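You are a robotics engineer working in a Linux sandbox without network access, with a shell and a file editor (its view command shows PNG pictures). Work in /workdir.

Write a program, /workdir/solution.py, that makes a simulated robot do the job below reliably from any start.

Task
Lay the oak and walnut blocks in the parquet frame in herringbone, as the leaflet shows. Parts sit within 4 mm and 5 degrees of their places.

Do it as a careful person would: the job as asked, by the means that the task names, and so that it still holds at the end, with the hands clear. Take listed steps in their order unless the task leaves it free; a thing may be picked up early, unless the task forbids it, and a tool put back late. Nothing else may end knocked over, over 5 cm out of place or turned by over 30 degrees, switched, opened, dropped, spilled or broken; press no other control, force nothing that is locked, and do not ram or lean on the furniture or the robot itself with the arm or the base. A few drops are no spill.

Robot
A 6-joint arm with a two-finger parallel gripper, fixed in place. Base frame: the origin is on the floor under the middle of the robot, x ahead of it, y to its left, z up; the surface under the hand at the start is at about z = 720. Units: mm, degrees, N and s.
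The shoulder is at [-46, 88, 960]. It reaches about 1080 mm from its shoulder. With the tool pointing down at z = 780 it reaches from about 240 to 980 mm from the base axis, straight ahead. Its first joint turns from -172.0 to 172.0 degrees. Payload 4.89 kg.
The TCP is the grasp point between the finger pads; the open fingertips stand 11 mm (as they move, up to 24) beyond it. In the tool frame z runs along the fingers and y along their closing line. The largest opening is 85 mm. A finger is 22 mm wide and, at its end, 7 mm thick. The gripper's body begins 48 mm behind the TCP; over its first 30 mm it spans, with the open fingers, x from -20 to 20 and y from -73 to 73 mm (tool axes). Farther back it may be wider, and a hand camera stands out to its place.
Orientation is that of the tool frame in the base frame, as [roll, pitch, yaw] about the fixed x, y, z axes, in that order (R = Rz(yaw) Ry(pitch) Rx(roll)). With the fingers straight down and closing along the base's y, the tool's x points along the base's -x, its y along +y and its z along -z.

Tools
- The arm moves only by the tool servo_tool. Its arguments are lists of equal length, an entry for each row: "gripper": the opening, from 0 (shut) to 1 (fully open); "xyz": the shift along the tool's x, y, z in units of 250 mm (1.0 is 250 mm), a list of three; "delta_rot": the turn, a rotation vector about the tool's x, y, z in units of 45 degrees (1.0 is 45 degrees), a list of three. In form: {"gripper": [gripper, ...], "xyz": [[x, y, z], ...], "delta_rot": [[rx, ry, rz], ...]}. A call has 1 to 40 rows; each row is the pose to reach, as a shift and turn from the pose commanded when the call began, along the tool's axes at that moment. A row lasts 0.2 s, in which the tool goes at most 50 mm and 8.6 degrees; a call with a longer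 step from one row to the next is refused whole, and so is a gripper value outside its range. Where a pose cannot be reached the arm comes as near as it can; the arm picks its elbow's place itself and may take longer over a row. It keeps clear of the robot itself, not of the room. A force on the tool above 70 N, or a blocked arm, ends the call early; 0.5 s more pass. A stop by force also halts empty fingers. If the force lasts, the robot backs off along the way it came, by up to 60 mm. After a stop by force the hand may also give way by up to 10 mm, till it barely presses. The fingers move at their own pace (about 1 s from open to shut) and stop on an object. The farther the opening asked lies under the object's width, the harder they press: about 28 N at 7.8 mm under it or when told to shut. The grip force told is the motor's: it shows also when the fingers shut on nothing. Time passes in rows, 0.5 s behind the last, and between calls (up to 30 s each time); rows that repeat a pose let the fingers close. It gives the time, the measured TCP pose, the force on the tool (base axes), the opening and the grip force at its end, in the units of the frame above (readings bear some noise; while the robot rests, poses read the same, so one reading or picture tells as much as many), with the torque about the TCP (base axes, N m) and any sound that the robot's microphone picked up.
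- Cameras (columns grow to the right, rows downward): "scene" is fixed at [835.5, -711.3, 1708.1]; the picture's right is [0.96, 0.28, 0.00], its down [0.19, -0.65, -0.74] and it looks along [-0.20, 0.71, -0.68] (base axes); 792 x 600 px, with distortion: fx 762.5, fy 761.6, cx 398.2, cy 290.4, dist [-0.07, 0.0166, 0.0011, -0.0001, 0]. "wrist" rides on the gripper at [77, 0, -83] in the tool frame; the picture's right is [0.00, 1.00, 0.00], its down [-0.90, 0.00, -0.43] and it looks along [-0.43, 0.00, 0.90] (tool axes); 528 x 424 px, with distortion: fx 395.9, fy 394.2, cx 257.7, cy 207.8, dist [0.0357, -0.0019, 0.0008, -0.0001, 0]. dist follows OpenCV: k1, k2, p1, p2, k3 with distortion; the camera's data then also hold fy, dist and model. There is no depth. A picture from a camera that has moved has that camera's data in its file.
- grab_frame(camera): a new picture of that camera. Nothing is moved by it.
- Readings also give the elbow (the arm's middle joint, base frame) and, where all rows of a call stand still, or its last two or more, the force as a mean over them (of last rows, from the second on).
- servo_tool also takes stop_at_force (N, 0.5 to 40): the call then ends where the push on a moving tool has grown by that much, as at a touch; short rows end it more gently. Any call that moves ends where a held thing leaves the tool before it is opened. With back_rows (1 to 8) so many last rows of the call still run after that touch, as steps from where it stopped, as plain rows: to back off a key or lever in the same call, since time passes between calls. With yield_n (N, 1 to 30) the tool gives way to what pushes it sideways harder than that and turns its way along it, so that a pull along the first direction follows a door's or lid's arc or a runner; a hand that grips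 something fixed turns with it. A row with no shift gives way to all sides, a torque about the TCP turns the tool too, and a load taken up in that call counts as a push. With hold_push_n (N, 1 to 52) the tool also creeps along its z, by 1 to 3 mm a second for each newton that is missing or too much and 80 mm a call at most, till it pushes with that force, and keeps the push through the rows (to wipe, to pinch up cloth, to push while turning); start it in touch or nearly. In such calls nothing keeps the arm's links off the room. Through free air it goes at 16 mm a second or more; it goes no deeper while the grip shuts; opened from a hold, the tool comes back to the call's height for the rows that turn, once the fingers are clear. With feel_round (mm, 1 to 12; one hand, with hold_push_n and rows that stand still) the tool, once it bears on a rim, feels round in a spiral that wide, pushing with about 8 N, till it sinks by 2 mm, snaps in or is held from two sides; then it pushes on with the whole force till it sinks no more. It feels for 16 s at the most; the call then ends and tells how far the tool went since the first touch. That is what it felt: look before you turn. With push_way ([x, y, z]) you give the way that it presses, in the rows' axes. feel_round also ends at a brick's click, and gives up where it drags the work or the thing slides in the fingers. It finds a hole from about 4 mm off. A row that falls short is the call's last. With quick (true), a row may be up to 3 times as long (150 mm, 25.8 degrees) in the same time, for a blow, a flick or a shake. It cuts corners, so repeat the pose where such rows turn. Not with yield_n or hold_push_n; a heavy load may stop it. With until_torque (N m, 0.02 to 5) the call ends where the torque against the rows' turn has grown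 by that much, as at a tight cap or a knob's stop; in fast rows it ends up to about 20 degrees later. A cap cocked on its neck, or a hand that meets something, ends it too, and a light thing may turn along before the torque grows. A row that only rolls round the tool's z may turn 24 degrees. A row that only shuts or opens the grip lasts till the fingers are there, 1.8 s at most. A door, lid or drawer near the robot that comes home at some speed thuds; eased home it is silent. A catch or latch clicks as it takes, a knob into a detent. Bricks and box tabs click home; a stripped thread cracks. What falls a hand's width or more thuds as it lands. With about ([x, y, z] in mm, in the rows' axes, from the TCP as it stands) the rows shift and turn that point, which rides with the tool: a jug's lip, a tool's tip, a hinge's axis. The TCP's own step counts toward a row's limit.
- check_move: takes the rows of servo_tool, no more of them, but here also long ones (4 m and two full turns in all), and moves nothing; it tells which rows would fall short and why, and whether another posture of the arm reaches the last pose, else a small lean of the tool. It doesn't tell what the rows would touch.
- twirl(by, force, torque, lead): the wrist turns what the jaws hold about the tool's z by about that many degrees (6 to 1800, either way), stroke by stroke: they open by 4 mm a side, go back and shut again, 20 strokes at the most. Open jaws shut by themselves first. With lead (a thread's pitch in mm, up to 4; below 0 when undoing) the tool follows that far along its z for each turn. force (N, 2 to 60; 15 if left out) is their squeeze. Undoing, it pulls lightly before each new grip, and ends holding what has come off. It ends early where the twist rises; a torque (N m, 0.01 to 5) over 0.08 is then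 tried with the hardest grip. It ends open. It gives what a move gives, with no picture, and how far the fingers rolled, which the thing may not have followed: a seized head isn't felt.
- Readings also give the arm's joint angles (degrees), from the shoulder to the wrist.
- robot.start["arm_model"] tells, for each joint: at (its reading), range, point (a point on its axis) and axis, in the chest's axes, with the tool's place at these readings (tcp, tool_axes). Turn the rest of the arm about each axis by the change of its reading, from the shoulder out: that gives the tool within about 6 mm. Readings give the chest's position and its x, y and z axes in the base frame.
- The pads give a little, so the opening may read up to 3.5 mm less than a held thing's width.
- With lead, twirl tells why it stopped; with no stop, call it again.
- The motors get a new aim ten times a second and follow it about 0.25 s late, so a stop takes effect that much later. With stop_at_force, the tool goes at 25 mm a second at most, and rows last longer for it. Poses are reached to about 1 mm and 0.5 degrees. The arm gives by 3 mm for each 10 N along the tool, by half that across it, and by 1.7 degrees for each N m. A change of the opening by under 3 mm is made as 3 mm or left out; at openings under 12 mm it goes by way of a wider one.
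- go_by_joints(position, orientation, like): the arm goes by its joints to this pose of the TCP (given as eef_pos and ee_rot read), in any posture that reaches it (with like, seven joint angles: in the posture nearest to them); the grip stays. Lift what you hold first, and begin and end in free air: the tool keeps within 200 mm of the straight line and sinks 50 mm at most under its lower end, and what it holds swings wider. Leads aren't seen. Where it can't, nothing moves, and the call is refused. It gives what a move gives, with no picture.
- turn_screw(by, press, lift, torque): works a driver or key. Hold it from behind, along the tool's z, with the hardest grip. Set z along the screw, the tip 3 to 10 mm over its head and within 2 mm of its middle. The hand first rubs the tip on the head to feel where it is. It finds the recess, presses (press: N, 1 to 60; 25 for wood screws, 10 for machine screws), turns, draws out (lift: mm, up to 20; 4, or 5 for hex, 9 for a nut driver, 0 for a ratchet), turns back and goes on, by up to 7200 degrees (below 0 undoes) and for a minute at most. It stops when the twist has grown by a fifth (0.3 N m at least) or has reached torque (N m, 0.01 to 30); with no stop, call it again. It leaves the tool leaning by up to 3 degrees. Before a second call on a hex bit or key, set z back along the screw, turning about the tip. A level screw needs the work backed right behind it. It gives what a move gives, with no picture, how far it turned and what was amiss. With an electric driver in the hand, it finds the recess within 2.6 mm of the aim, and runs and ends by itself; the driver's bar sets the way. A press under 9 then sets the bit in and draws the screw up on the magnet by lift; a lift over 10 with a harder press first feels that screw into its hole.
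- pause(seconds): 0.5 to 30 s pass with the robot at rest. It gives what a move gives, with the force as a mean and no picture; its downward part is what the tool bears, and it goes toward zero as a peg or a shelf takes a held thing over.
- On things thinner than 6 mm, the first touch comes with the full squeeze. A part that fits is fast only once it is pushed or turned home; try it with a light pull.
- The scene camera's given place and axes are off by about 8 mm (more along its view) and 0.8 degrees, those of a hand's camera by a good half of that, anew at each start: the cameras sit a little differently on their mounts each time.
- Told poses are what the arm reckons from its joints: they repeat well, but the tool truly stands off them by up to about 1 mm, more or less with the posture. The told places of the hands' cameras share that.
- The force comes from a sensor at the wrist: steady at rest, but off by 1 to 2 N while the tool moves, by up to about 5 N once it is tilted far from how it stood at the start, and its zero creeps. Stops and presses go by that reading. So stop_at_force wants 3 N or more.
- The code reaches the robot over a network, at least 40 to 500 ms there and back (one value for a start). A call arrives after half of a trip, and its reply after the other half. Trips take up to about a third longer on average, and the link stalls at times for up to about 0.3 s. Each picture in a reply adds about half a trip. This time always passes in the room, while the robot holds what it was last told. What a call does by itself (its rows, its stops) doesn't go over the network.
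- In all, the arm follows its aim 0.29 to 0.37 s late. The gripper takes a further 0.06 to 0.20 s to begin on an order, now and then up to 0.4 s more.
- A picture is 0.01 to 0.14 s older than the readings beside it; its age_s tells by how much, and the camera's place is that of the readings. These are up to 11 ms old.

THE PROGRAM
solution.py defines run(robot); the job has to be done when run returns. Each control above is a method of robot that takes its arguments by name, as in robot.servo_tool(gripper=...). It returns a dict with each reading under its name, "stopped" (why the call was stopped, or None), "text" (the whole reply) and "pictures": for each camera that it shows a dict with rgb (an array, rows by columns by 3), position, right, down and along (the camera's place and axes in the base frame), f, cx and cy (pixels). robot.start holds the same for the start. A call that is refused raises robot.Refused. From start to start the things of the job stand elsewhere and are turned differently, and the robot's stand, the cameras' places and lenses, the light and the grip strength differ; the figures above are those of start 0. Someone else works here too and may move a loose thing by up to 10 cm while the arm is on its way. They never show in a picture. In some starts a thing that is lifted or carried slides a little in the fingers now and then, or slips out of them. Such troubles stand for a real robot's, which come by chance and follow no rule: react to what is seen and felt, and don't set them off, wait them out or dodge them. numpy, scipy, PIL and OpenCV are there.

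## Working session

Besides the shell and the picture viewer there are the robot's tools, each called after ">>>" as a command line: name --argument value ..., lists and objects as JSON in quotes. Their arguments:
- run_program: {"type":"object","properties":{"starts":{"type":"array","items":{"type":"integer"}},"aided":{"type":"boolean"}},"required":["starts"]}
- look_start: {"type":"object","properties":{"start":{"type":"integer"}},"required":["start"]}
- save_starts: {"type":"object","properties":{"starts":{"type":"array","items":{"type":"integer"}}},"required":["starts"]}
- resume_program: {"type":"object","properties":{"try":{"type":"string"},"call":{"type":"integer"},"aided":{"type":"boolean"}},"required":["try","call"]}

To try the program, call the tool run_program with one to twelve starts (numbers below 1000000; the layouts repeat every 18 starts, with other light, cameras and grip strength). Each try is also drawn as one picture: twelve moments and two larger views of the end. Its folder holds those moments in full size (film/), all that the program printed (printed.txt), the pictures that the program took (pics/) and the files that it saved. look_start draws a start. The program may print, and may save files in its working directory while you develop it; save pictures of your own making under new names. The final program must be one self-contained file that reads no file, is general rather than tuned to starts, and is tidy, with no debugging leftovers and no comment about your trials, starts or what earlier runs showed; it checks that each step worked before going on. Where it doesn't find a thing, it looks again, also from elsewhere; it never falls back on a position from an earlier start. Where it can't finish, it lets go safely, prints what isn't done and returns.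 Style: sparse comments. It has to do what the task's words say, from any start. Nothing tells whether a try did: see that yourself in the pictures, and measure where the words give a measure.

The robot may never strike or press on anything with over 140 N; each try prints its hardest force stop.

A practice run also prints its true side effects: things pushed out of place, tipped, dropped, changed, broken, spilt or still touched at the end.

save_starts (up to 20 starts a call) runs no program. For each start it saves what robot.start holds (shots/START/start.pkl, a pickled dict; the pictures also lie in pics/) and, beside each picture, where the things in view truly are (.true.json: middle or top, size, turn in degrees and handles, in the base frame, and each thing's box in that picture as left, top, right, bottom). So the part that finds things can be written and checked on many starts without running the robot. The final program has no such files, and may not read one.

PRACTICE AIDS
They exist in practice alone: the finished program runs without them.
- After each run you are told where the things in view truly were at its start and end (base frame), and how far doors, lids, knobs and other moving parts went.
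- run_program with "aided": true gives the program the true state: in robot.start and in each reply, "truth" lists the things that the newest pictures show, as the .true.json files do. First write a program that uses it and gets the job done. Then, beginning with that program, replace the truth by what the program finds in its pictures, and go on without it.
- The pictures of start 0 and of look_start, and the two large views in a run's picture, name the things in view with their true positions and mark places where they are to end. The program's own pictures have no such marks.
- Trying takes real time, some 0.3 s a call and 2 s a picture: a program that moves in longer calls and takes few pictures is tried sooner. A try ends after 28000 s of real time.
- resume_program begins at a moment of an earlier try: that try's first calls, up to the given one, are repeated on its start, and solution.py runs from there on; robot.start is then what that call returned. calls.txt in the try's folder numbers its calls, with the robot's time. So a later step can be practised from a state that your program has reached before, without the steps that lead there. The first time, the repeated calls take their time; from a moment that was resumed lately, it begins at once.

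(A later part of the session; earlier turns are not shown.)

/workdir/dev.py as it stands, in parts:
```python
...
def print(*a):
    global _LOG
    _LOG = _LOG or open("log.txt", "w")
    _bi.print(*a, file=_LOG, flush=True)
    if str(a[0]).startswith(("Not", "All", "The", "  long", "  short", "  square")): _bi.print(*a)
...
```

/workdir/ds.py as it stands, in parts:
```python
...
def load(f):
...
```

```bash
cd /workdir && cat p4_arm.py p5_bench.py
```

```text
# ---------------------------------------------------------------- the arm

class Trouble(Exception):
    """A step did not work."""


class Dropped(Trouble):
    """The block left the fingers at one of these places."""

    def __init__(self, places):
        super().__init__("a block slipped out")
        self.places = places


class Arm:
    def __init__(self, robot):
        self.robot, self.reading = robot, robot.start
        self.aim = self.tool
        self.opening = min(85.0, robot.start["grip_width"])
        self.mount = self.tool.inverse() * camera_pose(robot.start["pictures"]["wrist"])
        self.carrying = False
        model = robot.start["arm_model"]
        joints = np.array(model["point"], float) + robot.start["chest position"]
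        tcp = np.array(model["tcp"], float) + robot.start["chest position"]
        across, outward = np.array(model["axis"][1]), np.array(model["axis"][5])
        links = np.diff(joints[[1, 3, 4]], axis=0)
        self.hub = joints[0]
        self.span = np.linalg.norm(links - np.outer(links @ across, across), axis=1).sum()
        self.offset = (joints[6] - self.hub) @ across
        self.wrist = abs((joints[6] - joints[4]) @ outward)
        self.hand = np.linalg.norm(np.cross(tcp - joints[5], outward))

    @property
    def tool(self):
        return tool_pose(self.reading)

    @property
    def heading(self):
        return bearing(self.aim.R[:, 1]) - 90

    @property
    def lean(self):
        return float(np.degrees(np.arcsin(self.aim.R[:, 2] @ way(self.heading))))

    @property  # DEV
    def force(self):  # DEV
        return np.array(self.reading.get("mean force") or self.reading["ft_force"], float)  # DEV
  # DEV
    def azimuth(self, p):
        """The heading of the arm's own plane when it reaches for p."""
        d = np.asarray(p) - self.hub
        return bearing(d) - np.degrees(np.arcsin(min(1.0, self.offset / flat(d))))

    def reaches(self, p, heading=None, lean=0.0):
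        heading = self.azimuth(p) if heading is None else heading
        along = tool_axes(heading, lean)[:, 2]
        wrist = np.asarray(p) - self.hand * along
        azimuth = self.azimuth(wrist)
        across = way(azimuth + 90)
        out = np.cross(along, across)
        end = wrist - self.wrist * out / np.linalg.norm(out) - self.offset * across - self.hub
        return (np.linalg.norm(end) < self.span - 5 and flat(wrist - self.hub) > 290
                and abs(wrap(heading - azimuth)) < 160)

    def within_reach(self, p, lean=0.0):
        """p, or the nearest point toward the robot that can be reached."""
        p = np.array(p, float)
        back = way(self.azimuth(p)) * (-4 if flat(p - self.hub) > 500 else 4)
        for _ in range(150):
            if self.reaches(p, None, lean):
                break
            p += back
        return p

    def send(self, poses, guard):
        start, back = self.aim.p, self.aim.inverse()
        steps = [back * pose for pose in poses]
        options = {"stop_at_force": guard} if guard else {}
        self.reading = self.robot.servo_tool(
            gripper=[self.opening / 85] * len(steps),
            xyz=[(s.p / 250).tolist() for s in steps],
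            delta_rot=[(Rotation.from_matrix(s.R).as_rotvec(degrees=True) / 45).tolist() for s in steps],
            **options)
        self.aim = self.tool if self.reading["stopped"] else poses[-1]
        if self.carrying and self.reading["grip_width"] < THICK / 2:
            self.carrying = False
            raise Dropped([self.tool.p, start, (self.tool.p + start) / 2])
        if self.reading["stopped"] and not guard:
            raise Trouble("the arm was stopped: " + self.reading["stopped"])
        return bool(self.reading["stopped"])

    def swing(self, a, b):
        """How far the hand turns between two poses, by the way that the wrist allows."""
        first, last = (self.azimuth(p) + wrap(heading - self.azimuth(p)) for p, heading, _ in (a, b))
        return last - first

    def between(self, a, b, count):
        """Even steps from one (TCP, heading, lean) to another."""
        swing = self.swing(a, b)
        return [(a[0] + (b[0] - a[0]) * k, a[1] + swing * k, a[2] + (b[2] - a[2]) * k)
                for k in np.arange(1, count + 1) / count]

    def go(self, p, heading=None, lean=None, opening=None, step=36.0, guard=None, rest=1):
        """Moves in a straight line; with a guard, tells whether a touch ended the move."""
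        start = (self.aim.p, self.heading, self.lean)
        goal = (np.array(p, float), start[1] if heading is None else heading, start[2] if lean is None else lean)
        self.opening = self.opening if opening is None else opening
        swing = np.hypot(self.swing(start, goal), goal[2] - start[2])
        count = max(1, int(np.ceil(max(np.linalg.norm(goal[0] - start[0]) / step, swing / 8))))
        poses = [Pose(q, tool_axes(h, a)) for q, h, a in self.between(start, goal, count)]
        poses += poses[-1:] * rest
        size = 40 if swing < 160 else 18
        for k in range(0, len(poses), size):
            if self.send(poses[k:k + size], guard):
                return True
        return False

    def trust_reading(self):
        """In free air, draws the reckoned aim toward where the tool is told to be."""
        miss = self.aim.inverse() * self.tool
        self.aim = self.aim.nudged(np.r_[miss.p, Rotation.from_matrix(miss.R).as_rotvec(degrees=True)] / 2)

    def fingers(self, opening):
        self.go(self.aim.p, opening=opening, rest=3)

    def look(self):
        picture = self.robot.grab_frame(camera="wrist")["pictures"]["wrist"]
        return View(picture, self.tool * self.mount, self.tool, self.reading["grip_width"])

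    def look_from_afar(self):
        picture = self.robot.grab_frame(camera="scene")["pictures"]["scene"]
        return View(picture, camera_pose(picture))


# ---------------------------------------------------------------- the bench

Slot = namedtuple("Slot", "wood column row cells")
# tips: where the fingertips go; plain: the block can be laid straight from this grip
Grip = namedtuple("Grip", "tips heading width plain")
SLOTS = [Slot(*entry) for entry in PATTERN]


def cells_of(slot):
    across, down = (1, 0) if slot.wood == "oak" else (0, 1)
    return [(slot.column + k * across, slot.row + k * down) for k in range(slot.cells)]


class Bench:
    """What is known of the table: the frame, the loose blocks and what the hand must avoid."""

    def __init__(self, arm):
        self.arm = arm
        self.frame = self.leaflet = self.wall = None
        self.loose, self.laid, self.patches = [], [], []
        self.ground = np.zeros((0, 2))

    @property
    def table(self):
        return self.frame.p[2] - FLOOR

    def frame_box(self):
        return self.frame.world(box_corners(-OUTER, OUTER, -FRONT, OUTER, -FLOOR, RIM))

    def leaflet_boxes(self):
        half = LEAFLET_WIDTH / 2
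        sheet = rectangle(-half, half, 0, LEAFLET_HEIGHT) @ turn("x", LEAFLET_SLOPE).T
        return [self.leaflet.world(np.vstack([rectangle(-half, half, 0, 190), sheet[2:]]))] if self.leaflet else []

    def in_place(self, slot):
        """The slot's block as it lies when all are snug toward the far left corner."""
        column, row = np.mean(cells_of(slot), 0) + 0.5
        middle = [column * CELL - INNER, INNER - row * CELL, THICK / 2]
        return Block(slot.wood, slot.cells, self.frame * level(middle, 0 if slot.wood == "oak" else 90))

    def laid_boxes(self, margin=1.0):
        return [self.in_place(slot).corners(margin) for slot in self.laid]

    def beside(self, slot, across, down):
        """What borders on the slot on that side: "rail", "block" or None."""
        near = {(column + across, row + down) for column, row in cells_of(slot)}
        if any(not 0 <= k < 6 for cell in near for k in cell):
            return "rail"
        return "block" if any(near & set(cells_of(other)) for other in self.laid) else None

    def solids(self, but=()):
        """The outline and the height of all that stands on the table."""
        parts = [(-OUTER, OUTER, -FRONT, OUTER, -FLOOR, 0),
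                 (-OUTER, -INNER, -FRONT, OUTER, 0, RIM), (INNER, OUTER, -FRONT, OUTER, 0, RIM),
                 (-OUTER, OUTER, -FRONT, -INNER, 0, RIM), (-OUTER, OUTER, INNER, OUTER, 0, RIM)]
        boxes = [self.frame.world(box_corners(*part)) for part in parts] + self.leaflet_boxes()
        boxes += self.laid_boxes(0) + [b.corners() for b in self.loose if b not in but]
        return [(footprint(box), box[:, 2].max()) for box in boxes]

    def of_kind(self, kind):
        return [b for b in self.loose if b.kind == kind]

    def missing(self):
        """The kinds of which fewer are known than are still needed."""
        needed = Counter((s.wood, s.cells) for s in SLOTS if s not in self.laid)
        return list(needed - Counter(b.kind for b in self.loose))

    def forget(self, block):
        self.loose = [b for b in self.loose if b is not block]

    def astray(self, block):
        return block.tilt > 1 or block.bottom > self.table + 2

    def settled(self, block):
        """A block that lies nearly flat at the height of a known surface lies just so."""
        for z in self.table + np.array([0, FLOOR, FLOOR + RIM, FLOOR + THICK]):
            if block.tilt < 6 - block.cells and abs(block.pose.p[2] - THICK / 2 - z) < 2.5:
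                return block.placed(level(at_height(block.pose.p, z + THICK / 2), block.pose.yaw))
        return block

    def note_blocks(self, view):
        """Brings the list of loose blocks up to date with a picture."""
        view = view.without([self.frame_box()] + self.leaflet_boxes())
        found, patches = find_blocks(view, self.table)
        strays = [b.footprint() for b in self.loose if self.astray(b)]
        found = [b for b in found if self.on_bench(b.pose.p) and all(gap(b.footprint(), s) > -6 for s in strays)]
        wood = view.wood()

        def gone(old):
            if any(gap(old.footprint(), new.footprint()) < -6 for new in found):
                return True
            face = grid(old.pose, old.half[0] - 6, old.half[1] - 6, 5.0).reshape(-1, 3)
            return np.mean(view.sees(face) & (view.at(wood, face) < 0.3)) > 0.3

        self.loose = [old for old in self.loose if not gone(old)] + found
        self.patches += [p for p in patches if self.on_bench(p)]
        self.ground = footprint(np.vstack([self.ground, self.frame_box()[:, :2]] + [b.pose.p[:2] for b in found]))

    def on_bench(self, p):
        x, y, _ = self.frame.local(p)
        return abs(x) < 650 and -260 < y < 480

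    def on_known_ground(self, p, margin=0.0):
        return cv2.pointPolygonTest(self.ground.astype(np.float32), (float(p[0]), float(p[1])), True) > margin

    def headroom(self, p, heading, lean=0.0, opening=CELL + GRIP_ROOM, held=None):
        """The room between the hand and the leaflet or the wall."""
        y = opening / 2
        balls = [(0, 0, -85, 43), (0, 0, -135, 43), (0, 0, -185, 45), (0, 0, -245, 60), (-40, 0, -90, 30),
                 (78, 0, -92, 31)]
        for side in (-1, 1):
            balls += [(0, side * (y + 3), 14, 12), (0, side * (y + 8), -12, 16), (0, side * (34 + y / 2), -45, 21)]
        if held:
            balls += [(*held.pose.world([k * (held.half[0] - 17), 0, 0]), 24) for k in (-1, 0, 1)]
        balls = np.array(balls, float)
        points, room = Pose(p, tool_axes(heading, lean)).world(balls[:, :3]), np.full(len(balls), 500.0)
        if self.leaflet:
            q = self.leaflet.local(points) @ turn("x", LEAFLET_SLOPE)
            nearest = np.clip(q, [-LEAFLET_WIDTH / 2, 0, 0], [LEAFLET_WIDTH / 2, LEAFLET_HEIGHT, 0])
            room = np.linalg.norm(q - nearest, axis=1)
        if self.wall:
            room = np.minimum(room, self.wall.local(points)[:, 0])
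        return float((room - balls[:, 3]).min())

    def room_at(self, p, heading, lean=0.0, opening=CELL + GRIP_ROOM):
        """The least headroom on the way down to p; none if that is out of reach."""
        points = [p + z * UP for z in (-2, 32, 64)]
        if not all(self.arm.reaches(q, heading, lean) for q in points[::2]):
            return 0.0
        return min(self.headroom(q, heading, lean, opening) for q in points)

    def grip_at(self, block, hand, solids):
        """The grip with the hand over that spot, and the room that its fingers have; or None."""
        cut = hand.local(block.wires(28))
        cut = cut[np.abs(cut[:, 0]) < 6]
        low, high = cut[:, 1].min(), cut[:, 1].max()
        top = min(cut[cut[:, 1] < low + 2, 2].max(), cut[cut[:, 1] > high - 2, 2].max())
        hand, y = hand.nudged([0, (low + high) / 2, 0, 0, 0, 0]), (high - low) / 2
        near = [(gap(hand.world(rectangle(-11, 11, s * (y + 1.5), s * (y + GRIP_ROOM / 2 + out))), outline), z - up)
                for outline, z in solids for out, up in ((7, 0), (14, 10)) for s in (-1, 1)]
        floor = max([self.table + 2] + [z + 0.8 for room, z in near if room < 1.5])
        plain = block.tilt < 1 and abs(2 * y - CELL) < 2 and top - GRIP_DEPTH >= floor
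        z = top - GRIP_DEPTH if plain else max(top - 12, floor)
        if 2 * y > 74 or top - z < 5:
            return None
        room = min([8.0] + [room for room, height in near if height > z - 0.5])
        return Grip(at_height(hand.p, z), hand.yaw, 2 * y, plain), room

    def best_grip(self, block, solids=None):
        """How to take the block from above, or None."""
        solids = self.solids([block]) if solids is None else solids
        solids = [(outline, z) for outline, z in solids if gap(outline, block.footprint()) < 28]
        best, choice = -np.inf, None
        for heading in block.lie + 90 * np.arange(4):
            spare = np.ptp(block.corners() @ way(heading)) / 2 - 18
            for shift in (0, -8, 8, -16, 16, -24, 24, -30, 30):
                hand = level(at_height(block.pose.p, 0) + shift * way(heading), heading)
                if abs(shift) > max(spare, 0) or not self.arm.reaches(at_height(hand.p, self.table + 50), heading):
                    continue
                grip, room = self.grip_at(block, hand, solids) or (None, 0)
                if grip is None:
                    continue
                head = self.room_at(grip.tips + tip_length(grip.width) * UP, heading, 0, grip.width + GRIP_ROOM)
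                score = (20 * grip.plain + room + min(head, 35) / 4 - abs(shift) / 5 - grip.tips[2] / 2
                         - abs(wrap(heading - self.arm.azimuth(grip.tips))) / 60)
                if head > 8 and score > best:
                    best, choice = score, grip
        return choice

    def touch_pose(self, block, step):
        """Where to press on the block to slide it, with the least lean: (TCP, heading, lean), or None."""
        top = block.top - 7 * step / flat(step)
        azimuth = self.arm.azimuth(top)
        for lean in (0, 12, 18, 24, 30, 36, 42):
            for heading in azimuth + np.array([0, -20, 20, -45, 45, -90, 90]):
                p = top - tool_axes(heading, lean) @ [11 if lean else 0, 0, tip_length(TOUCH_OPENING)]
                if self.room_at(p, heading, lean, TOUCH_OPENING) > 8:
                    return p, heading, lean
        return None

    def slides(self, block):
        """Straight slides of the block, the shortest first, each with the loose blocks in its way."""
        shape = block.footprint()
        things = [(b, b.footprint()) for b in self.loose if b is not block]
        things += [(None, outline) for outline, z in self.solids(self.loose) if z > block.bottom + 3]
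        things = [(b, o, min(5.0, gap(shape, o) - 1)) for b, o in things if gap(shape, o) < 180]
        for length in range(15, 170, 12):
            for angle in range(0, 360, 15):
                step = length * way(self.frame.yaw + angle)
                if not self.on_known_ground(block.pose.p + step, -8):
                    continue
                swept = footprint(np.vstack([shape, shape + step[:2]]))
                hits = [b for b, o, need in things if gap(swept, o) < need]
                if None not in hits:
                    yield step, swept, hits

    def plan_slide(self, block):
        """Which block to slide, and how, so that this one can be gripped; or None."""
        def can_slide(b, step):
            pose = self.touch_pose(b, step)
            return pose and all(self.room_at(pose[0] + k * step, *pose[1:], TOUCH_OPENING) > 8 for k in (0.5, 1))

        def frees(step, without):
            moved = block.placed(Pose(block.pose.p + step * (1 - 7 / flat(step)), block.pose.R))
            return self.best_grip(moved, self.solids([block] + without)) and can_slide(block, step)

        slides = list(self.slides(block))
        for step, _, hits in slides:
            if not hits and frees(step, []):
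                return block, step
        for step, swept, hits in sorted(slides, key=lambda s: len(s[2])):
            if hits and frees(step, hits):
                for aside, _, more in self.slides(hits[0]):
                    if not more and gap(swept, hits[0].footprint() + aside[:2]) > 14 and can_slide(hits[0], aside):
                        return hits[0], aside
        return None

    def plan_topple(self, block):
        """For a block that stands on its side on the table: the TCP, the heading and the way to tip it; or None."""
        if block.tilt < 80 or block.bottom > self.table + 3:
            return None
        for toward in block.lie + np.array([90, -90]):
            spot = level(block.top, toward)
            fall = spot.world(rectangle(THICK / 2, 58, -block.half[0], block.half[0]))
            p = spot.world([THICK / 2 + 6, 0, tip_length(TOUCH_OPENING)])
            if self.on_known_ground(fall.mean(0), -8) and all(gap(fall, o) > 4 for o, _ in self.solids([block])):
                for heading in (toward, toward + 180):
                    if all(self.room_at(p + k * way(toward), heading, 0, TOUCH_OPENING) > 8 for k in (0, 26)):
                        return p, heading, way(toward)
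        return None

    def free_spot(self):
        """Where on the table, and how turned, a block has the most room."""
        solids, best = self.solids(), (-np.inf,)
        for p in grid(self.frame, 450, 240, 30.0).reshape(-1, 3):
            for heading in self.arm.azimuth(p) + np.array([0, -45, 45, 90]):
                if self.on_known_ground(p, 15) and self.room_at(p + 20 * UP, heading, 0, 85) > 25:
                    outline = level(p, heading).world(rectangle(-60, 60, -35, 35))
                    score = min(45, *(gap(outline, o) for o, _ in solids)) - flat(p - self.frame.p) / 50
                    best = max(best, (score, p, heading), key=lambda entry: entry[0])
        if len(best) == 1:
            raise Trouble("there is no free spot on the table")
        return best[1:]
```

```bash
cd /workdir && cat p6_job.py dev.py rs.py
```

```text
# ---------------------------------------------------------------- the job

class Job:
    def __init__(self, robot):
        self.arm = Arm(robot)
        self.bench = Bench(self.arm)
        self.held = None    # the block in the fingers, with its pose in the tool's axes
        self.grain = None   # the bearing of its grain from its own x, if it can be laid from this grip
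        self.traces = []    # where to look for blocks that were lost from sight

    @property
    def frame(self):
        return self.bench.frame

    def rise(self):
        """Straight up, until the hand and what it holds are above everything."""
        arm, z = self.arm, self.bench.table + CRUISE
        if self.held:
            hang = self.held.placed(Pose(np.zeros(3), arm.aim.R) * self.held.pose).bottom
            z = max(z, self.frame.p[2] + THICK + 14 - hang)
        if arm.aim.p[2] < z - 3:
            arm.go(arm.within_reach(at_height(arm.aim.p, z), arm.lean), step=15 if self.held else 25, rest=0)

    def travel(self, p, heading, lean=0.0, opening=None):
        """Goes there above the blocks, round the leaflet if need be, and comes down from above."""
        arm, bench = self.arm, self.bench
        opening = arm.opening if opening is None else opening
        if flat(p - arm.aim.p) > 35 or abs(wrap(heading - arm.heading)) > 10:
            self.rise()
        start, wide = (arm.aim.p, arm.heading, arm.lean), max(opening, arm.opening)
        goal = (at_height(p, max(p[2], min(start[0][2], bench.table + CRUISE))), heading, lean)

        def room(route):
            return min(bench.headroom(*pose, wide, self.held)
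                       for a, b in zip([start] + route, route) for pose in arm.between(a, b, 12))

        def toward_robot(pose, distance, turned):
            return arm.within_reach(pose[0] - distance * self.frame.R[:, 1], turned[2]), turned[1], turned[2]

        routes = [[goal]]
        for distance in (0, 70, 140, 210):
            routes += [[toward_robot(goal, distance, goal), goal], [toward_robot(start, distance, start), goal],
                       [toward_robot(start, distance, start), toward_robot(goal, distance, goal), goal]]
        enough = min(25, bench.headroom(*start, wide, self.held), bench.headroom(*goal, wide, self.held)) - 2
        route = next((r for r in routes if room(r) >= enough), None) or max(routes, key=room)
        for stop in route:
            arm.go(*stop, opening=opening, step=24 if self.held else 42)
        if np.linalg.norm(arm.tool.p - goal[0]) > 6:
            raise Trouble("the arm fell short")
        if goal[0][2] > p[2] + 1:
            arm.go(p, step=20)
        arm.trust_reading()

    def look_over(self, point, height, heading=None):
        """A picture with the point near its middle, from about that height above the table."""
        heading = self.arm.azimuth(point) if heading is None else heading
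        p = self.arm.within_reach(at_height(point, self.bench.table + height) - way(heading) * (0.3 * height - 35))
        for _ in range(30):
            if self.bench.headroom(p, heading, 0, 85) > 20:
                break
            p = self.arm.within_reach(p + 0.08 * at_height(self.frame.world([0, -100, 0]) - p, 0))
        self.travel(p, heading, opening=85)
        return self.arm.look()

    def feel(self, point, heading, above=13, force=3.5):
        """How far over the point the fingertips meet something, or None."""
        p = point + tip_length(TOUCH_OPENING) * UP
        self.travel(p + above * UP, heading, 0, TOUCH_OPENING)
        if self.arm.go(p - 7 * UP, step=1.6, guard=force, rest=0):
            return self.arm.tool.p[2] - p[2]
        return None

    # ------------------------------------------------------------ getting to know the bench

    def find_frame(self):
        """The frame's rough pose, from the scene camera and then from above it."""
        arm, ahead = self.arm, np.array([550.0, 100.0, self.frame.p[2] if self.frame else TABLE + FLOOR])
        arm.go(arm.within_reach(at_height(arm.aim.p, TABLE + 300)), opening=85)
        guess, score, _ = spot_frame(arm.look_from_afar(), ahead, 650)
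        for place in [guess.p] + [ahead + [0, y, 0] for y in (250, 0, -250)]:
            azimuth = arm.azimuth(place)
            arm.go(arm.within_reach(at_height(place, TABLE + 300) - 70 * way(azimuth)), azimuth, 0)
            for look, around, reach in ((arm.look, place, 250), (arm.look_from_afar, ahead, 650)):
                guess, score, label = spot_frame(look(), around, reach)
                print("  spot", guess.p.round(), round(guess.yaw), round(score, 2), round(label, 2))  # DEV
                if score > 0.5 and label > 0.1:
                    self.bench.frame = guess
                    return
        raise Trouble("the frame was not found")

    def measure_frame(self):
        """Feels the frame's height, then finds its exact pose and how the hand's camera truly sits."""
        heading = self.frame.yaw + 90
        height = self.feel(self.frame.p, heading, 18)
        if height is None or height > 8:
            raise Trouble("the frame's floor was not felt")
        self.bench.frame = Pose(self.frame.p + height * UP, self.frame.R)
        views = [self.look_over(self.frame.world([x, 0, 0]), above, heading + turned)
                 for x, above, turned in ((0, 200, 90), (-85, 240, 0), (85, 240, 0), (0, 170, -90))]
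        frame, mount, share = calibrate(views, self.frame, self.arm.mount)
        print("frame", frame.p.round(1), round(frame.yaw, 2), mount.p.round(1), round(share, 2))  # DEV
        if share < 0.7:
            raise Trouble("the frame's edges do not fit the pictures")
        self.bench.frame, self.arm.mount = frame, mount

    def survey(self):
        arm, bench, views = self.arm, self.bench, []
        for x, y in ((310, -140), (300, 60), (0, -140), (-310, -140), (-300, 60)):
            self.travel(arm.within_reach(self.frame.world([x, y, 290])), self.frame.yaw + 90, opening=85)
            views.append(arm.look())
        leaflet, strength = find_leaflet(views, self.frame)
        bench.leaflet = leaflet if strength > 0.1 else bench.leaflet
        wall, strength = find_wall(views[3:], self.frame)
        bench.wall = wall if strength > 0.1 else bench.wall
        bench.patches = []
        for view in views:
            bench.note_blocks(view)
        print("survey", len(bench.loose), self.frame.local(leaflet.p).round(), round(strength, 2), bench.missing())  # DEV

    def check_frame(self):
        """Follows the frame, which may have been moved; gives a picture of it."""
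        for spread in ((4, 4, 1.5), (8, 8, 3)):
            view = self.look_over(self.frame.world([0, -10, 0]), 215, self.frame.yaw + 90)
            frame, share = fit_frame([view.without(self.bench.laid_boxes())], self.frame, spread)
            print("  frame", self.frame.local(frame.p)[:2].round(1), round(frame.yaw - self.frame.yaw, 2), round(share, 2))  # DEV
            if share > 0.5:
                self.bench.frame = frame
                return view
            self.find_frame()
        raise Trouble("the frame was lost from sight")

    # ------------------------------------------------------------ finding a block

    def look_for_missing(self, places):
        """Looks near these places for the blocks that are missing, however they may lie."""
        bench, done = self.bench, []
        for place in places:
            if not bench.missing() or any(flat(place - p) < 60 for p in done):
                continue
            done.append(place)
            views = []
            for turned in (0, 80, -80):
                if bench.missing():
                    views.append(self.look_over(place, 210, self.arm.azimuth(place) + turned))
                    bench.note_blocks(views[-1])
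            for kind in bench.missing():
                stray = find_stray(views, kind, place, bench.solids(), bench.table)
                bench.loose += [bench.settled(stray)] if stray else []

    def search_widely(self, kind):
        bench = self.bench
        self.survey()
        for x, y in ((-400, -60), (-380, 180), (-170, 130), (170, 130), (380, 180), (400, -60), (0, -160)):
            if not bench.of_kind(kind):
                bench.note_blocks(self.look_over(self.frame.world([x, y, 0]), 260))
        patches = [p for p in bench.patches if all(flat(p - b.pose.p) > 15 for b in bench.loose)]
        for place in [self.frame.p] + sorted(patches, key=lambda p: flat(p - self.frame.p))[:10]:
            if not bench.of_kind(kind):
                self.look_for_missing([place])

    def choose(self, kind):
        """A block that has gone astray comes first, else the nearest one of the kind."""
        bench, traces, self.traces = self.bench, self.traces, []
        self.look_for_missing(traces)
        if not bench.of_kind(kind):
            self.search_widely(kind)
        blocks = [b for b in bench.loose if bench.astray(b)] or bench.of_kind(kind)
        if not blocks:
            raise Trouble(f"no {Block(*kind, None)} is in sight")
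        return min(blocks, key=lambda b: flat(b.pose.p - self.frame.p) + (0 if bench.best_grip(b) else 1000))

    def lose(self, block, *places):
        self.bench.forget(block)
        self.traces += places or [block.pose.p]

    def see_again(self, block, view):
        """The block as a new picture shows it, or None if it is no longer there."""
        bench = self.bench
        seen = block.fitted([view], [3, 3, 0, 0, 0, 3], 14)
        there = seen.support([view]) > (0.5 if bench.astray(block) else 0.7) and seen.wood_in(view) == block.wood
        print("  again", block, block.pose.local(seen.pose.p).round(1), round(seen.support([view]), 2), seen.wood_in(view))  # DEV
        bench.note_blocks(view)
        bench.loose = [b for b in bench.loose if b is not block and not (there and flat(b.pose.p - seen.pose.p) < 12)]
        if not there:
            self.lose(block)
            return None
        bench.loose.append(seen)
        return seen

    # ------------------------------------------------------------ moving a block about

    def drag(self, p, heading, lean, step):
        """Presses lightly with the fingertips, the TCP at p, and draws what is under them along."""
        arm = self.arm
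        self.travel(p + 14 * UP, heading, lean, TOUCH_OPENING)
        touched = arm.go(p - 6 * UP, step=1.6, guard=3.5, rest=0)
        print("  drag", touched, (arm.tool.p - p).round(1), step.round(), lean, arm.force)  # DEV
        if touched and abs(arm.tool.p[2] - p[2]) < 5:
            arm.go(arm.aim.p - 2.2 * UP)
            print("   pressed", (arm.tool.p - p).round(1), arm.force)  # DEV
            arm.go(arm.aim.p + step, step=4, guard=12)
            print("   drawn", (arm.tool.p - p).round(1), arm.force, arm.reading["stopped"])  # DEV
        self.rise()

    def slide(self, block):
        """Slides the block, or one that is in its way, so that it can be gripped."""
        bench = self.bench
        block = self.see_again(block, self.look_over(block.pose.p, 170))
        if block is None or bench.best_grip(block):
            return
        plan = bench.plan_slide(block)
        if plan is None:
            raise Trouble(f"the {block} cannot be reached")
        block, step = plan
        self.drag(*bench.touch_pose(block, step), step)
        self.lose(block, block.pose.p + step, block.pose.p)

    def topple(self, block, p, heading, direction):
        self.drag(p, heading, 0, 26 * direction - 5 * UP)
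        self.lose(block)

    def pick(self, block, grip):
        arm, bench = self.arm, self.bench
        self.travel(grip.tips + 87 * UP, grip.heading, opening=grip.width + GRIP_ROOM)
        view = arm.look()
        block = self.see_again(block, view)
        grip = block and bench.best_grip(block)
        if not grip:
            return
        p = grip.tips + tip_length(grip.width) * UP
        if abs(wrap(grip.heading - arm.heading)) > 10:
            self.travel(at_height(p, arm.aim.p[2]), grip.heading, opening=grip.width + GRIP_ROOM)
        arm.go(p + 30 * UP, grip.heading, 0, grip.width + GRIP_ROOM)
        arm.trust_reading()
        touched = arm.go(p, step=4, guard=5)
        if not touched:
            arm.fingers(0)
        width = arm.reading["grip_width"]
        print("  grip", block, block.pose.p.round(1), grip.plain, round(grip.width, 1), touched, width, (arm.tool.p - p).round(1))  # DEV
        if touched or width < THICK - 4:
            arm.fingers(grip.width + GRIP_ROOM)
            self.rise()
            self.lose(block)
            return
        pose, plain = arm.tool.inverse() * block.pose, grip.plain and abs(width - CELL) < 2
        self.held = block.placed(Pose(pose.p * [1, 0, 1], np.diag([-1.0, 1, -1])) if plain else pose)
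        self.grain = 90 * round((block.grain_in(view) - grip.heading) / 90) if plain else None
        arm.carrying = True
        bench.forget(block)

    def release(self):
        self.arm.carrying, self.held = False, None
        self.arm.fingers(min(85, self.arm.reading["grip_width"] + GRIP_ROOM))

    def put_down(self):
        """Sets the held block on a free spot of the table."""
        arm, bench = self.arm, self.bench
        self.rise()
        spot, heading = bench.free_spot()
        up = self.held.pose.R[:, 2] * -np.sign(self.held.pose.R[2, 2])
        lean = float(np.clip(np.degrees(np.arctan2(-up[0], -up[2])), -20, 20)) * (abs(up[2]) > 0.6)
        print("  put down", spot.round(), round(lean))  # DEV
        self.travel(at_height(spot, arm.aim.p[2]), heading, lean)
        arm.go(at_height(spot, bench.table + tip_length(0) + 4), step=2.5, guard=4, rest=0)
        self.release()
        self.rise()
        self.traces.insert(0, spot)

    # ------------------------------------------------------------ laying it

    def see_held(self, view):
        """Measures how the block sits in the fingers; tells whether it can be laid like that."""
        expected = self.held.placed(view.tool * self.held.pose)
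        still = expected.fitted([view], [0.6, 0.6, 0.3, 0.2, 0.3, 0.6], 5)
        slid_to = max((expected.placed(expected.pose.nudged([x, 0, 0, 0, pitch, 0]))
                       .fitted([view], [4, 0.6, 3, 0.2, 4, 0.6], 16)
                       for x in (0, -6, 6, -14, 14) for pitch in (0, -8, 8)), key=lambda b: b.support([view]))
        seen = slid_to if slid_to.support([view]) > still.support([view]) + 0.12 else still
        change = expected.pose.inverse() * seen.pose  # DEV
        print("  held", "SLID" * (seen is slid_to), change.p.round(1), Rotation.from_matrix(change.R).as_rotvec(degrees=True).round(1), round(still.support([view]), 2), round(slid_to.support([view]), 2))  # DEV
        self.held = seen.placed(view.tool.inverse() * seen.pose)
        depth = -self.held.pose.local([0, 0, tip_length(CELL)])[2] + THICK / 2
        return seen.support([view]) > 0.55 and self.held.tilt < 7 and 2.5 < depth < GRIP_DEPTH + 2.5

    def hand_for(self, middle, yaw):
        """The TCP, heading and lean that put the held block level, with its middle there."""
        tool = level(middle, yaw) * self.held.pose.inverse()
        heading = bearing(tool.R[:, 1]) - 90
        return tool.p, heading, float(np.degrees(np.arcsin(tool.R[:, 2] @ way(heading))))

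    def snug(self, direction, distance):
        """Slides the held block until it touches, at last so slowly that the frame stays put."""
        arm, start = self.arm, self.arm.aim.p
        for reach, step in ((distance - 1.3, 0.8), (distance + 3.5, 0.15)):
            if reach > 0 and arm.go(start + direction * reach, step=step, guard=3, rest=0):
                break
        print("   snug", bool(arm.reading["stopped"]), step, round((arm.tool.p - start) @ direction - distance, 1), (self.frame.R.T @ arm.force).round(1))  # DEV

    def insert(self, slot, yaw):
        """Lowers the held block beside its place and slides it home; tells whether it went in."""
        arm, bench = self.arm, self.bench
        place, high, low = bench.in_place(slot).pose.p, [], []
        offset, across = np.zeros(3), np.zeros(3)
        for home, side in ((-self.frame.R[:, 0], (1, 0)), (self.frame.R[:, 1], (0, 1))):
            behind, ahead = bench.beside(slot, *side), bench.beside(slot, -side[0], -side[1])
            if behind != "block":
                offset -= PLAY * home
                (high if behind else low).append((home, PLAY))
            elif ahead == "rail":
                offset += PLAY * home
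                across += -(PLAY + 1) * home
                low.append((home, 1.0))
        self.travel(*self.hand_for(place + offset + 26 * UP, yaw))
        # First between the rim's height and that of the laid blocks, then below the rim.
        if arm.go(self.hand_for(place + offset + 15 * UP, yaw)[0], step=2.5, guard=5):
            return False
        if across.any():
            arm.go(arm.aim.p + across, step=0.8, guard=3)
        for direction, distance in high:
            self.snug(direction, distance)
        tips = self.frame.p[2] + THICK + 1.0 + 11 * abs(np.sin(np.radians(arm.lean)))
        if arm.go(at_height(arm.aim.p, tips + tip_length(CELL)), step=1.5, guard=6):
            print("   down touched", arm.force)  # DEV
            if self.held.placed(arm.tool * self.held.pose).bottom > self.frame.p[2] + RIM - 2:
                return False
        for direction, distance in low:
            self.snug(direction, distance)
        print("   at", (self.frame.R.T @ (arm.tool.world(self.held.pose.p) - place)).round(1))  # DEV
        return True

    def lay(self, slot):
        """Carries the held block to its place and lets it go there; tells whether that worked."""
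        arm, bench = self.arm, self.bench
        for _ in range(3):
            place = bench.in_place(slot).pose
            yaw = min(place.yaw - self.grain + np.array([0, 180]), key=lambda a: abs(wrap(a - arm.azimuth(place.p))))
            self.rise()
            self.travel(*self.hand_for(place.p + (THICK + 16) * UP, yaw))
            view = arm.look()
            if not self.see_held(view):
                return False
            in_hand = self.held.placed(view.tool * self.held.pose).corners(2)
            frame, share = fit_frame([view.without(bench.laid_boxes() + [in_hand])], self.frame, (1.5, 1.5, 0.25))
            print("  hover", self.frame.local(frame.p)[:2].round(1), round(frame.yaw - self.frame.yaw, 2), round(share, 2))  # DEV
            if share < 0.4:
                return False
            yaw, bench.frame = yaw + wrap(frame.yaw - self.frame.yaw), frame
            if self.insert(slot, yaw):
                self.release()
                arm.go(arm.aim.p + 13 * UP, step=7, rest=0)
                self.seat(slot, bench.in_place(slot), arm.heading)
                return True
        return False

    def seat(self, slot, block, heading):
        """Counts the block as laid if it is felt to lie flat and is seen in its place."""
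        bench = self.bench
        self.lose(block)
        height = self.feel(block.top, heading)
        if height is not None and 1.2 < height < 10:
            self.feel(block.top, heading, force=15)
            height = self.feel(block.top, heading)
        print("   top", height and round(height, 1))  # DEV
        if height is None or abs(height) > 1.5:
            return
        bench.laid.append(slot)
        view = self.check_frame()
        place = bench.in_place(slot)
        seen = place.fitted([view], [5, 5, 0, 0, 0, 3], 14)
        print("  laid", place.pose.local(seen.pose.p)[:2].round(1), round(place.support([view]), 2), round(seen.support([view]), 2))  # DEV
        if flat(seen.pose.p - place.pose.p) > 3 and seen.support([view]) > max(0.7, place.support([view]) + 0.3):
            bench.laid.remove(slot)
            bench.loose.append(seen)
        for other in list(bench.laid):
            if bench.in_place(other).wood_in(view) != other.wood:
                print("! wrong wood", other)  # DEV
                height = self.feel(bench.in_place(other).top, self.frame.yaw + 90, 45)
                if height is None:
                    bench.laid.remove(other)
        bench.note_blocks(view)
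        if slot in bench.laid:
            self.traces = []

    def nearly_in(self, block, slot):
        place = self.bench.in_place(slot)
        turned = abs(wrap(block.pose.yaw - place.pose.yaw, 90 if slot.cells == 1 else 180))
        return (block.kind == place.kind and block.tilt < 1 and abs(block.bottom - place.bottom) < 1
                and flat(block.pose.p - place.pose.p) < 12 and turned < 6)

    def slide_home(self, slot, block):
        place = self.bench.in_place(slot)
        step = place.pose.p - block.pose.p
        if flat(step) > 1.5:
            self.drag(block.top + tip_length(TOUCH_OPENING) * UP, block.pose.yaw, 0, step * (1 + 1.5 / flat(step)))
        self.bench.forget(block)
        self.seat(slot, place, place.pose.yaw)

    # ------------------------------------------------------------ the whole

    def advance(self, slot):
        """Does the next thing that the slot needs."""
        bench, kind = self.bench, (slot.wood, slot.cells)
        if self.held:
            if self.held.kind != kind or self.grain is None:
                self.put_down()
            elif not self.lay(slot):
                self.put_down()
                self.check_frame()
                self.traces.append(bench.in_place(slot).pose.p)
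            return
        block = self.choose(kind)
        topple, grip = bench.plan_topple(block), bench.best_grip(block)
        if self.nearly_in(block, slot):
            self.slide_home(slot, block)
        elif topple:
            self.topple(block, *topple)
        elif grip:
            self.pick(block, grip)
        else:
            self.slide(block)

    def prepare(self):
        self.find_frame()
        self.measure_frame()
        self.survey()

    def open_slots(self):
        return [slot for slot in SLOTS if slot not in self.bench.laid]

    def work(self):
        """Goes on until all is laid; gives what stopped it otherwise."""
        steps, troubles, ready = Counter(), Counter(), False
        while self.open_slots():
            slot = self.open_slots()[0]
            steps[slot] += 1
            if steps[slot] > 30:
                return "a block would not go in"
            print(tuple(slot), self.arm.reading["time"])  # DEV
            try:
                self.advance(slot) if ready else self.prepare()
                ready = True
            except Dropped as dropped:
                print("! dropped", self.held, dropped.places[0].round())  # DEV
                self.held, self.traces = None, dropped.places + self.traces
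            except (Trouble, self.arm.robot.Refused) as trouble:
                print("! trouble", trouble)  # DEV
                troubles[slot] += 1
                if troubles[slot] > 3:
                    return str(trouble)
        return None

    def withdraw(self):
        """Sets down whatever is held and takes the hand clear."""
        try:
            if self.held:
                self.put_down()
        except (Trouble, self.arm.robot.Refused):
            self.release()
        if self.frame:
            self.rise()
            self.travel(self.arm.within_reach(self.frame.world([0, -120, 260])), self.frame.yaw + 90, opening=85)


def run(robot):
    job = Job(robot)
    reason = job.work()
    try:
        job.withdraw()
    except (Trouble, robot.Refused) as trouble:
        print("The hand could not be taken clear:", trouble)
    if reason:
        print(f"Not done, as {reason}. Still to lay:")
        for slot in job.open_slots():
            print(f"  {Block(slot.wood, slot.cells, None)} at column {slot.column + 1}, row {slot.row + 1}")
    else:
        print("All 16 blocks are laid.")

import pickle as _pk, builtins as _bi
_LOG = None
_run, _look = run, Arm.look
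_SHOTS = []
def print(*a):
    global _LOG
    _LOG = _LOG or open("log.txt", "w")
    _bi.print(*a, file=_LOG, flush=True)
    if str(a[0]).startswith(("Not", "All", "The", "  long", "  short", "  square")): _bi.print(*a)
def _look2(self):
    v = _look(self)
    job = _JOB[0]; b = job.bench
    P = lambda q: q and (q.p, q.R)
    _SHOTS.append(dict(rgb=v.rgb.astype("u1"), f=v.f, c=v.c, dist=v.dist, pose=P(v.pose), tool=P(v.tool), opening=self.reading["grip_width"],
                       time=self.reading["time"], frame=P(b.frame), leaflet=P(b.leaflet), laid=[tuple(x) for x in b.laid],
                       held=job.held and (job.held.wood, job.held.cells, P(job.held.pose))))
    print("      [pic %d]" % (len(_SHOTS) - 1))
    return v
Arm.look = _look2
_JOB = []; _init = Job.__init__
def _init2(self, robot):
    _init(self, robot); _JOB[:] = [self]
Job.__init__ = _init2
def run(robot):
    try:
        _run(robot)
    finally:
        for k, s in enumerate(_SHOTS):
            s["rgb"] = cv2.imencode(".png", s["rgb"])[1]
        _pk.dump(_SHOTS, open("shots.pkl", "wb"))


INJECT = 1.0
_lay, _rng, _DONE = Job.lay, np.random.default_rng(), set()
def _lay2(self, slot):
    arm, bench = self.arm, self.bench
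    if slot not in _DONE and _rng.random() < INJECT:
        _DONE.add(slot)
        place = bench.in_place(slot).pose
        yaw = min(place.yaw - self.grain + np.array([0, 180]), key=lambda a: abs(wrap(a - arm.azimuth(place.p))))
        self.rise()
        goal = self.hand_for(place.p + (THICK + 16) * UP, yaw)
        path = arm.between((arm.aim.p, arm.heading, arm.lean), goal, 60)
        near = [q for q in path if np.abs(self.frame.local(q[0])[:2]).max() < 165 and bench.headroom(*q, 50, self.held) > 20] or [goal]
        q = near[_rng.integers(len(near))]
        d = goal[0] - arm.aim.p; d /= np.linalg.norm(d)
        self.travel(q[0] - 20 * d, q[1], q[2])
        arm.carrying = False
        arm.go(q[0] + 20 * d, opening=50, step=20)
        arm.fingers(0)
        raise Dropped([q[0] + 45 * d])
    return _lay(self, slot)
Job.lay = _lay2
_stray, _STR = find_stray, []
def find_stray(views, kind, around, solids, table):
    r = _stray(views, kind, around, solids, table)
    truth = _JOB[0].arm.robot.grab_frame(camera="wrist").get("truth")
    _STR.append(dict(n=len(_SHOTS), count=len(views), kind=kind, around=around, solids=solids, table=table, truth=truth, found=r and (r.pose.p, r.pose.R)))
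    _pk.dump(_STR, open("strays.pkl", "wb"))
    if truth:
        print("  truth", [(t["centre"], t["yaw"], t["tilt"]) for t in truth if t["name"] == repr(Block(*kind, None)) and flat(np.array(t["centre"]) - around) < 130 and (t["tilt"] or all(flat(np.array(t["centre"]) - _JOB[0].bench.in_place(s).pose.p) > 4 for s in _JOB[0].bench.laid))])
    return r
import pickle, glob, cv2, numpy as np
from S import *
def shots(run):
    d = glob.glob(f'runs/{run}*')[0] if not run.startswith('runs') else run
    return pickle.load(open(d+'/shots.pkl','rb'))
def P(q): return q and Pose(*q)
def view(s):
    rgb = cv2.imdecode(s['rgb'], 1)
    pic = dict(rgb=rgb, f=s['f'][0], fy=s['f'][1], cx=s['c'][0], cy=s['c'][1], dist=s['dist'])
    return View(pic, P(s['pose']), P(s['tool']), s['opening'])
def draw_block(img, v, b, col=(0,255,0), sc=1):
    for a, c, _ in b.edges(v.pose.p):
        p = (v.pixels(b.pose.world([a, c]))+0.5)*sc-0.5
        cv2.line(img, tuple((p[0]*16).round().astype(int)), tuple((p[1]*16).round().astype(int)), col, 1, cv2.LINE_AA, 4)
def img(v, sc=1, mask=False):
    a = v.rgb.copy()
    if mask: a[v.free < 0.5] *= 0.6
    return cv2.resize(a.astype('u1'), None, fx=sc, fy=sc, interpolation=cv2.INTER_CUBIC)
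def save(name, ims, cols=3):
    while len(ims) % cols: ims.append(np.zeros_like(ims[0]))
    cv2.imwrite('v/'+name+'.png', np.vstack([np.hstack(ims[k:k+cols]) for k in range(0,len(ims),cols)])[..., ::-1])
def sheet(run, idx, name='a', cols=3, sc=1):
    S = shots(run); ims=[]
    for i in idx:
        a = img(view(S[i]), sc); cv2.putText(a, str(i), (5,20), 0, 0.7, (255,0,255), 2); ims.append(a)
    save(name, ims, cols)
```

```bash
cd /workdir && ls runs | tail -8; d=$(ls -d runs/* | tail -2 | head -1); echo $d; ls $d; cat $d/printed.txt | head -40; ls $d/pics | head -3; for f in $d/*.json $d/*.txt; do echo $f; wc $f; done
```

```text
008_start6
008_start7
008_start8
009_start6
009_start7
010_start10
010_start11
010_start9
runs/010_start11
calls.txt
film
film.png
log.txt
pics
printed.txt
shots.pkl
solution.py
strays.pkl
Not done, as the long walnut block cannot be reached. Still to lay:
  long walnut block at column 1, row 3
  short walnut block at column 4, row 1
  square walnut block at column 5, row 1
  square oak block at column 6, row 1
  short oak block at column 5, row 2
  long oak block at column 4, row 3
  long oak block at column 3, row 4
  long oak block at column 2, row 5
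  long oak block at column 1, row 6
  square walnut block at column 4, row 6
  short walnut block at column 5, row 5
  long walnut block at column 6, row 4
000_scene.json
000_scene.png
000_wrist.json
runs/010_start11/*.json
runs/010_start11/calls.txt
 207  828 4593 runs/010_start11/calls.txt
runs/010_start11/log.txt
 155  952 5162 runs/010_start11/log.txt
runs/010_start11/printed.txt
 13 109 527 runs/010_start11/printed.txtwc: 'runs/010_start11/*.json': No such file or directory
```

```bash
cd /workdir && ls shots | head -20; ls shots/0 shots/0/pics; python3 -c "
import json
t=json.load(open('shots/0/pics/000_scene.true.json'))
print(type(t))
for x in (t if isinstance(t,list) else t.get('things',t)): print(x)
" | cut -c1-330 | head -30
```

```text
0
1
10
11
12
13
14
15
16
17
2
3
4
5
6
7
8
9
shots/0:
pics
start.pkl

shots/0/pics:
000_scene.json
000_scene.png
000_scene.true.json
000_wrist.json
000_wrist.png
000_wrist.true.json
<class 'dict'>
{'name': 'short oak block', 'centre': [433.0, 412.0, 730.0], 'size': [70.0, 35.0, 20.0], 'yaw': 143.0, 'tilt': 0, 'foot_top_z': [720.0, 740.0], 'box': [341, 243, 375, 273]}
{'name': 'square oak block', 'centre': [320.0, 630.0, 730.0], 'size': [35.0, 35.0, 20.0], 'yaw': -88.0, 'tilt': 0, 'foot_top_z': [720.0, 740.0], 'box': [331, 181, 352, 199]}
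{'name': 'long walnut block', 'centre': [747.0, 106.0, 730.0], 'size': [105.0, 35.0, 20.0], 'yaw': -48.0, 'tilt': 0, 'foot_top_z': [720.0, 740.0], 'box': [457, 378, 508, 436]}
{'name': 'long walnut block', 'centre': [830.0, -1.0, 730.0], 'size': [105.0, 35.0, 20.0], 'yaw': 49.0, 'tilt': 0, 'foot_top_z': [720.0, 740.0], 'box': [486, 444, 555, 498]}
{'name': 'long walnut block', 'centre': [762.0, 185.0, 730.0], 'size': [105.0, 35.0, 20.0], 'yaw': -60.0, 'tilt': 0, 'foot_top_z': [720.0, 740.0], 'box': [480, 347, 520, 402]}
{'name': 'short walnut block', 'centre': [710.0, 18.0, 730.0], 'size': [70.0, 35.0, 20.0], 'yaw': -52.0, 'tilt': 0, 'foot_top_z': [720.0, 740.0], 'box': [429, 421, 468, 467]}
{'name': 'square walnut block', 'centre': [981.0, 264.0, 730.0], 'size': [35.0, 35.0, 20.0], 'yaw': 141.0, 'tilt': 0, 'foot_top_z': [720.0, 740.0], 'box': [617, 353, 647, 381]}
{'name': 'square oak block', 'centre': [617.0, 561.0, 730.0], 'size': [35.0, 35.0, 20.0], 'yaw': 83.0, 'tilt': 0, 'foot_top_z': [720.0, 740.0], 'box': [453, 220, 475, 240]}
{'name': 'short oak block', 'centre': [504.0, 621.0, 730.0], 'size': [70.0, 35.0, 20.0], 'yaw': -116.0, 'tilt': 0, 'foot_top_z': [720.0, 740.0], 'box': [402, 192, 436, 219]}
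{'name': 'long oak block', 'centre': [261.0, 489.0, 730.0], 'size': [105.0, 35.0, 20.0], 'yaw': -58.0, 'tilt': 0, 'foot_top_z': [720.0, 740.0], 'box': [280, 203, 306, 241]}
{'name': 'long oak block', 'centre': [519.0, 733.0, 730.0], 'size': [105.0, 35.0, 20.0], 'yaw': -50.0, 'tilt': 0, 'foot_top_z': [720.0, 740.0], 'box': [422, 163, 456, 196]}
{'name': 'long oak block', 'centre': [711.0, 437.0, 730.0], 'size': [105.0, 35.0, 20.0], 'yaw': 129.0, 'tilt': 0, 'foot_top_z': [720.0, 740.0], 'box': [477, 254, 519, 298]}
{'name': 'long oak block', 'centre': [529.0, 492.0, 730.0], 'size': [105.0, 35.0, 20.0], 'yaw': -153.0, 'tilt': 0, 'foot_top_z': [720.0, 740.0], 'box': [388, 231, 441, 254]}
{'name': 'square walnut block', 'centre': [828.0, 351.0, 730.0], 'size': [35.0, 35.0, 20.0], 'yaw': -51.0, 'tilt': 0, 'foot_top_z': [720.0, 740.0], 'box': [537, 305, 565, 328]}
{'name': 'short walnut block', 'centre': [928.0, 146.0, 730.0], 'size': [70.0, 35.0, 20.0], 'yaw': -48.0, 'tilt': 0, 'foot_top_z': [720.0, 740.0], 'box': [573, 390, 617, 434]}
{'name': 'long walnut block', 'centre': [821.0, 259.0, 730.0], 'size': [105.0, 35.0, 20.0], 'yaw': -40.0, 'tilt': 0, 'foot_top_z': [720.0, 740.0], 'box': [513, 326, 568, 376]}
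```

```bash
cd /workdir && python3 -c "
import json
t=json.load(open('shots/0/pics/000_scene.true.json'))
print(t.keys())
for x in t['things']: 
    if 'block' not in x['name']: print(x)
for k in t:
    if k!='things': print(k, str(t[k])[:1500])
" | cut -c1-1500 | head -30; tail -40 runs/010_start11/log.txt
```

```text
dict_keys(['time_s', 'things'])
time_s 0.0
('walnut', 0, 2, 3) 341.9
      [pic 35]
  again long walnut block [0.5 0.1 0. ] 0.98 walnut
  grip long walnut block [871.7 282.8 730.8] True 35.0 False 34.8 [-0.1  0.6  0.7]
('walnut', 0, 2, 3) 351.8
! dropped long walnut block [613. 383. 814.]
('walnut', 0, 2, 3) 360.4
      [pic 36]
      [pic 37]
      [pic 38]
  stray long walnut block [680.3 340.9 759. ] 84 42 0.99 1.0
  truth [([681.0, 340.0, 757.0], -138.0, 90)]
      [pic 39]
  again long walnut block [-0.2 -0.7 -0. ] 0.91 walnut
! trouble the long walnut block cannot be reached
('walnut', 0, 2, 3) 379.3
      [pic 40]
  again long walnut block [ 0. -0. -0.] 0.9 walnut
! trouble the long walnut block cannot be reached
('walnut', 0, 2, 3) 381.6
      [pic 41]
  again long walnut block [ 0.1 -0.2 -0. ] 0.91 walnut
! trouble the long walnut block cannot be reached
('walnut', 0, 2, 3) 383.9
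      [pic 42]
  again long walnut block [ 0.  -0.2 -0. ] 0.91 walnut
! trouble the long walnut block cannot be reached
Not done, as the long walnut block cannot be reached. Still to lay:
  long walnut block at column 1, row 3
  short walnut block at column 4, row 1
  square walnut block at column 5, row 1
  square oak block at column 6, row 1
  short oak block at column 5, row 2
  long oak block at column 4, row 3
  long oak block at column 3, row 4
  long oak block at column 2, row 5
  long oak block at column 1, row 6
  square walnut block at column 4, row 6
  short walnut block at column 5, row 5
  long walnut block at column 6, row 4
```

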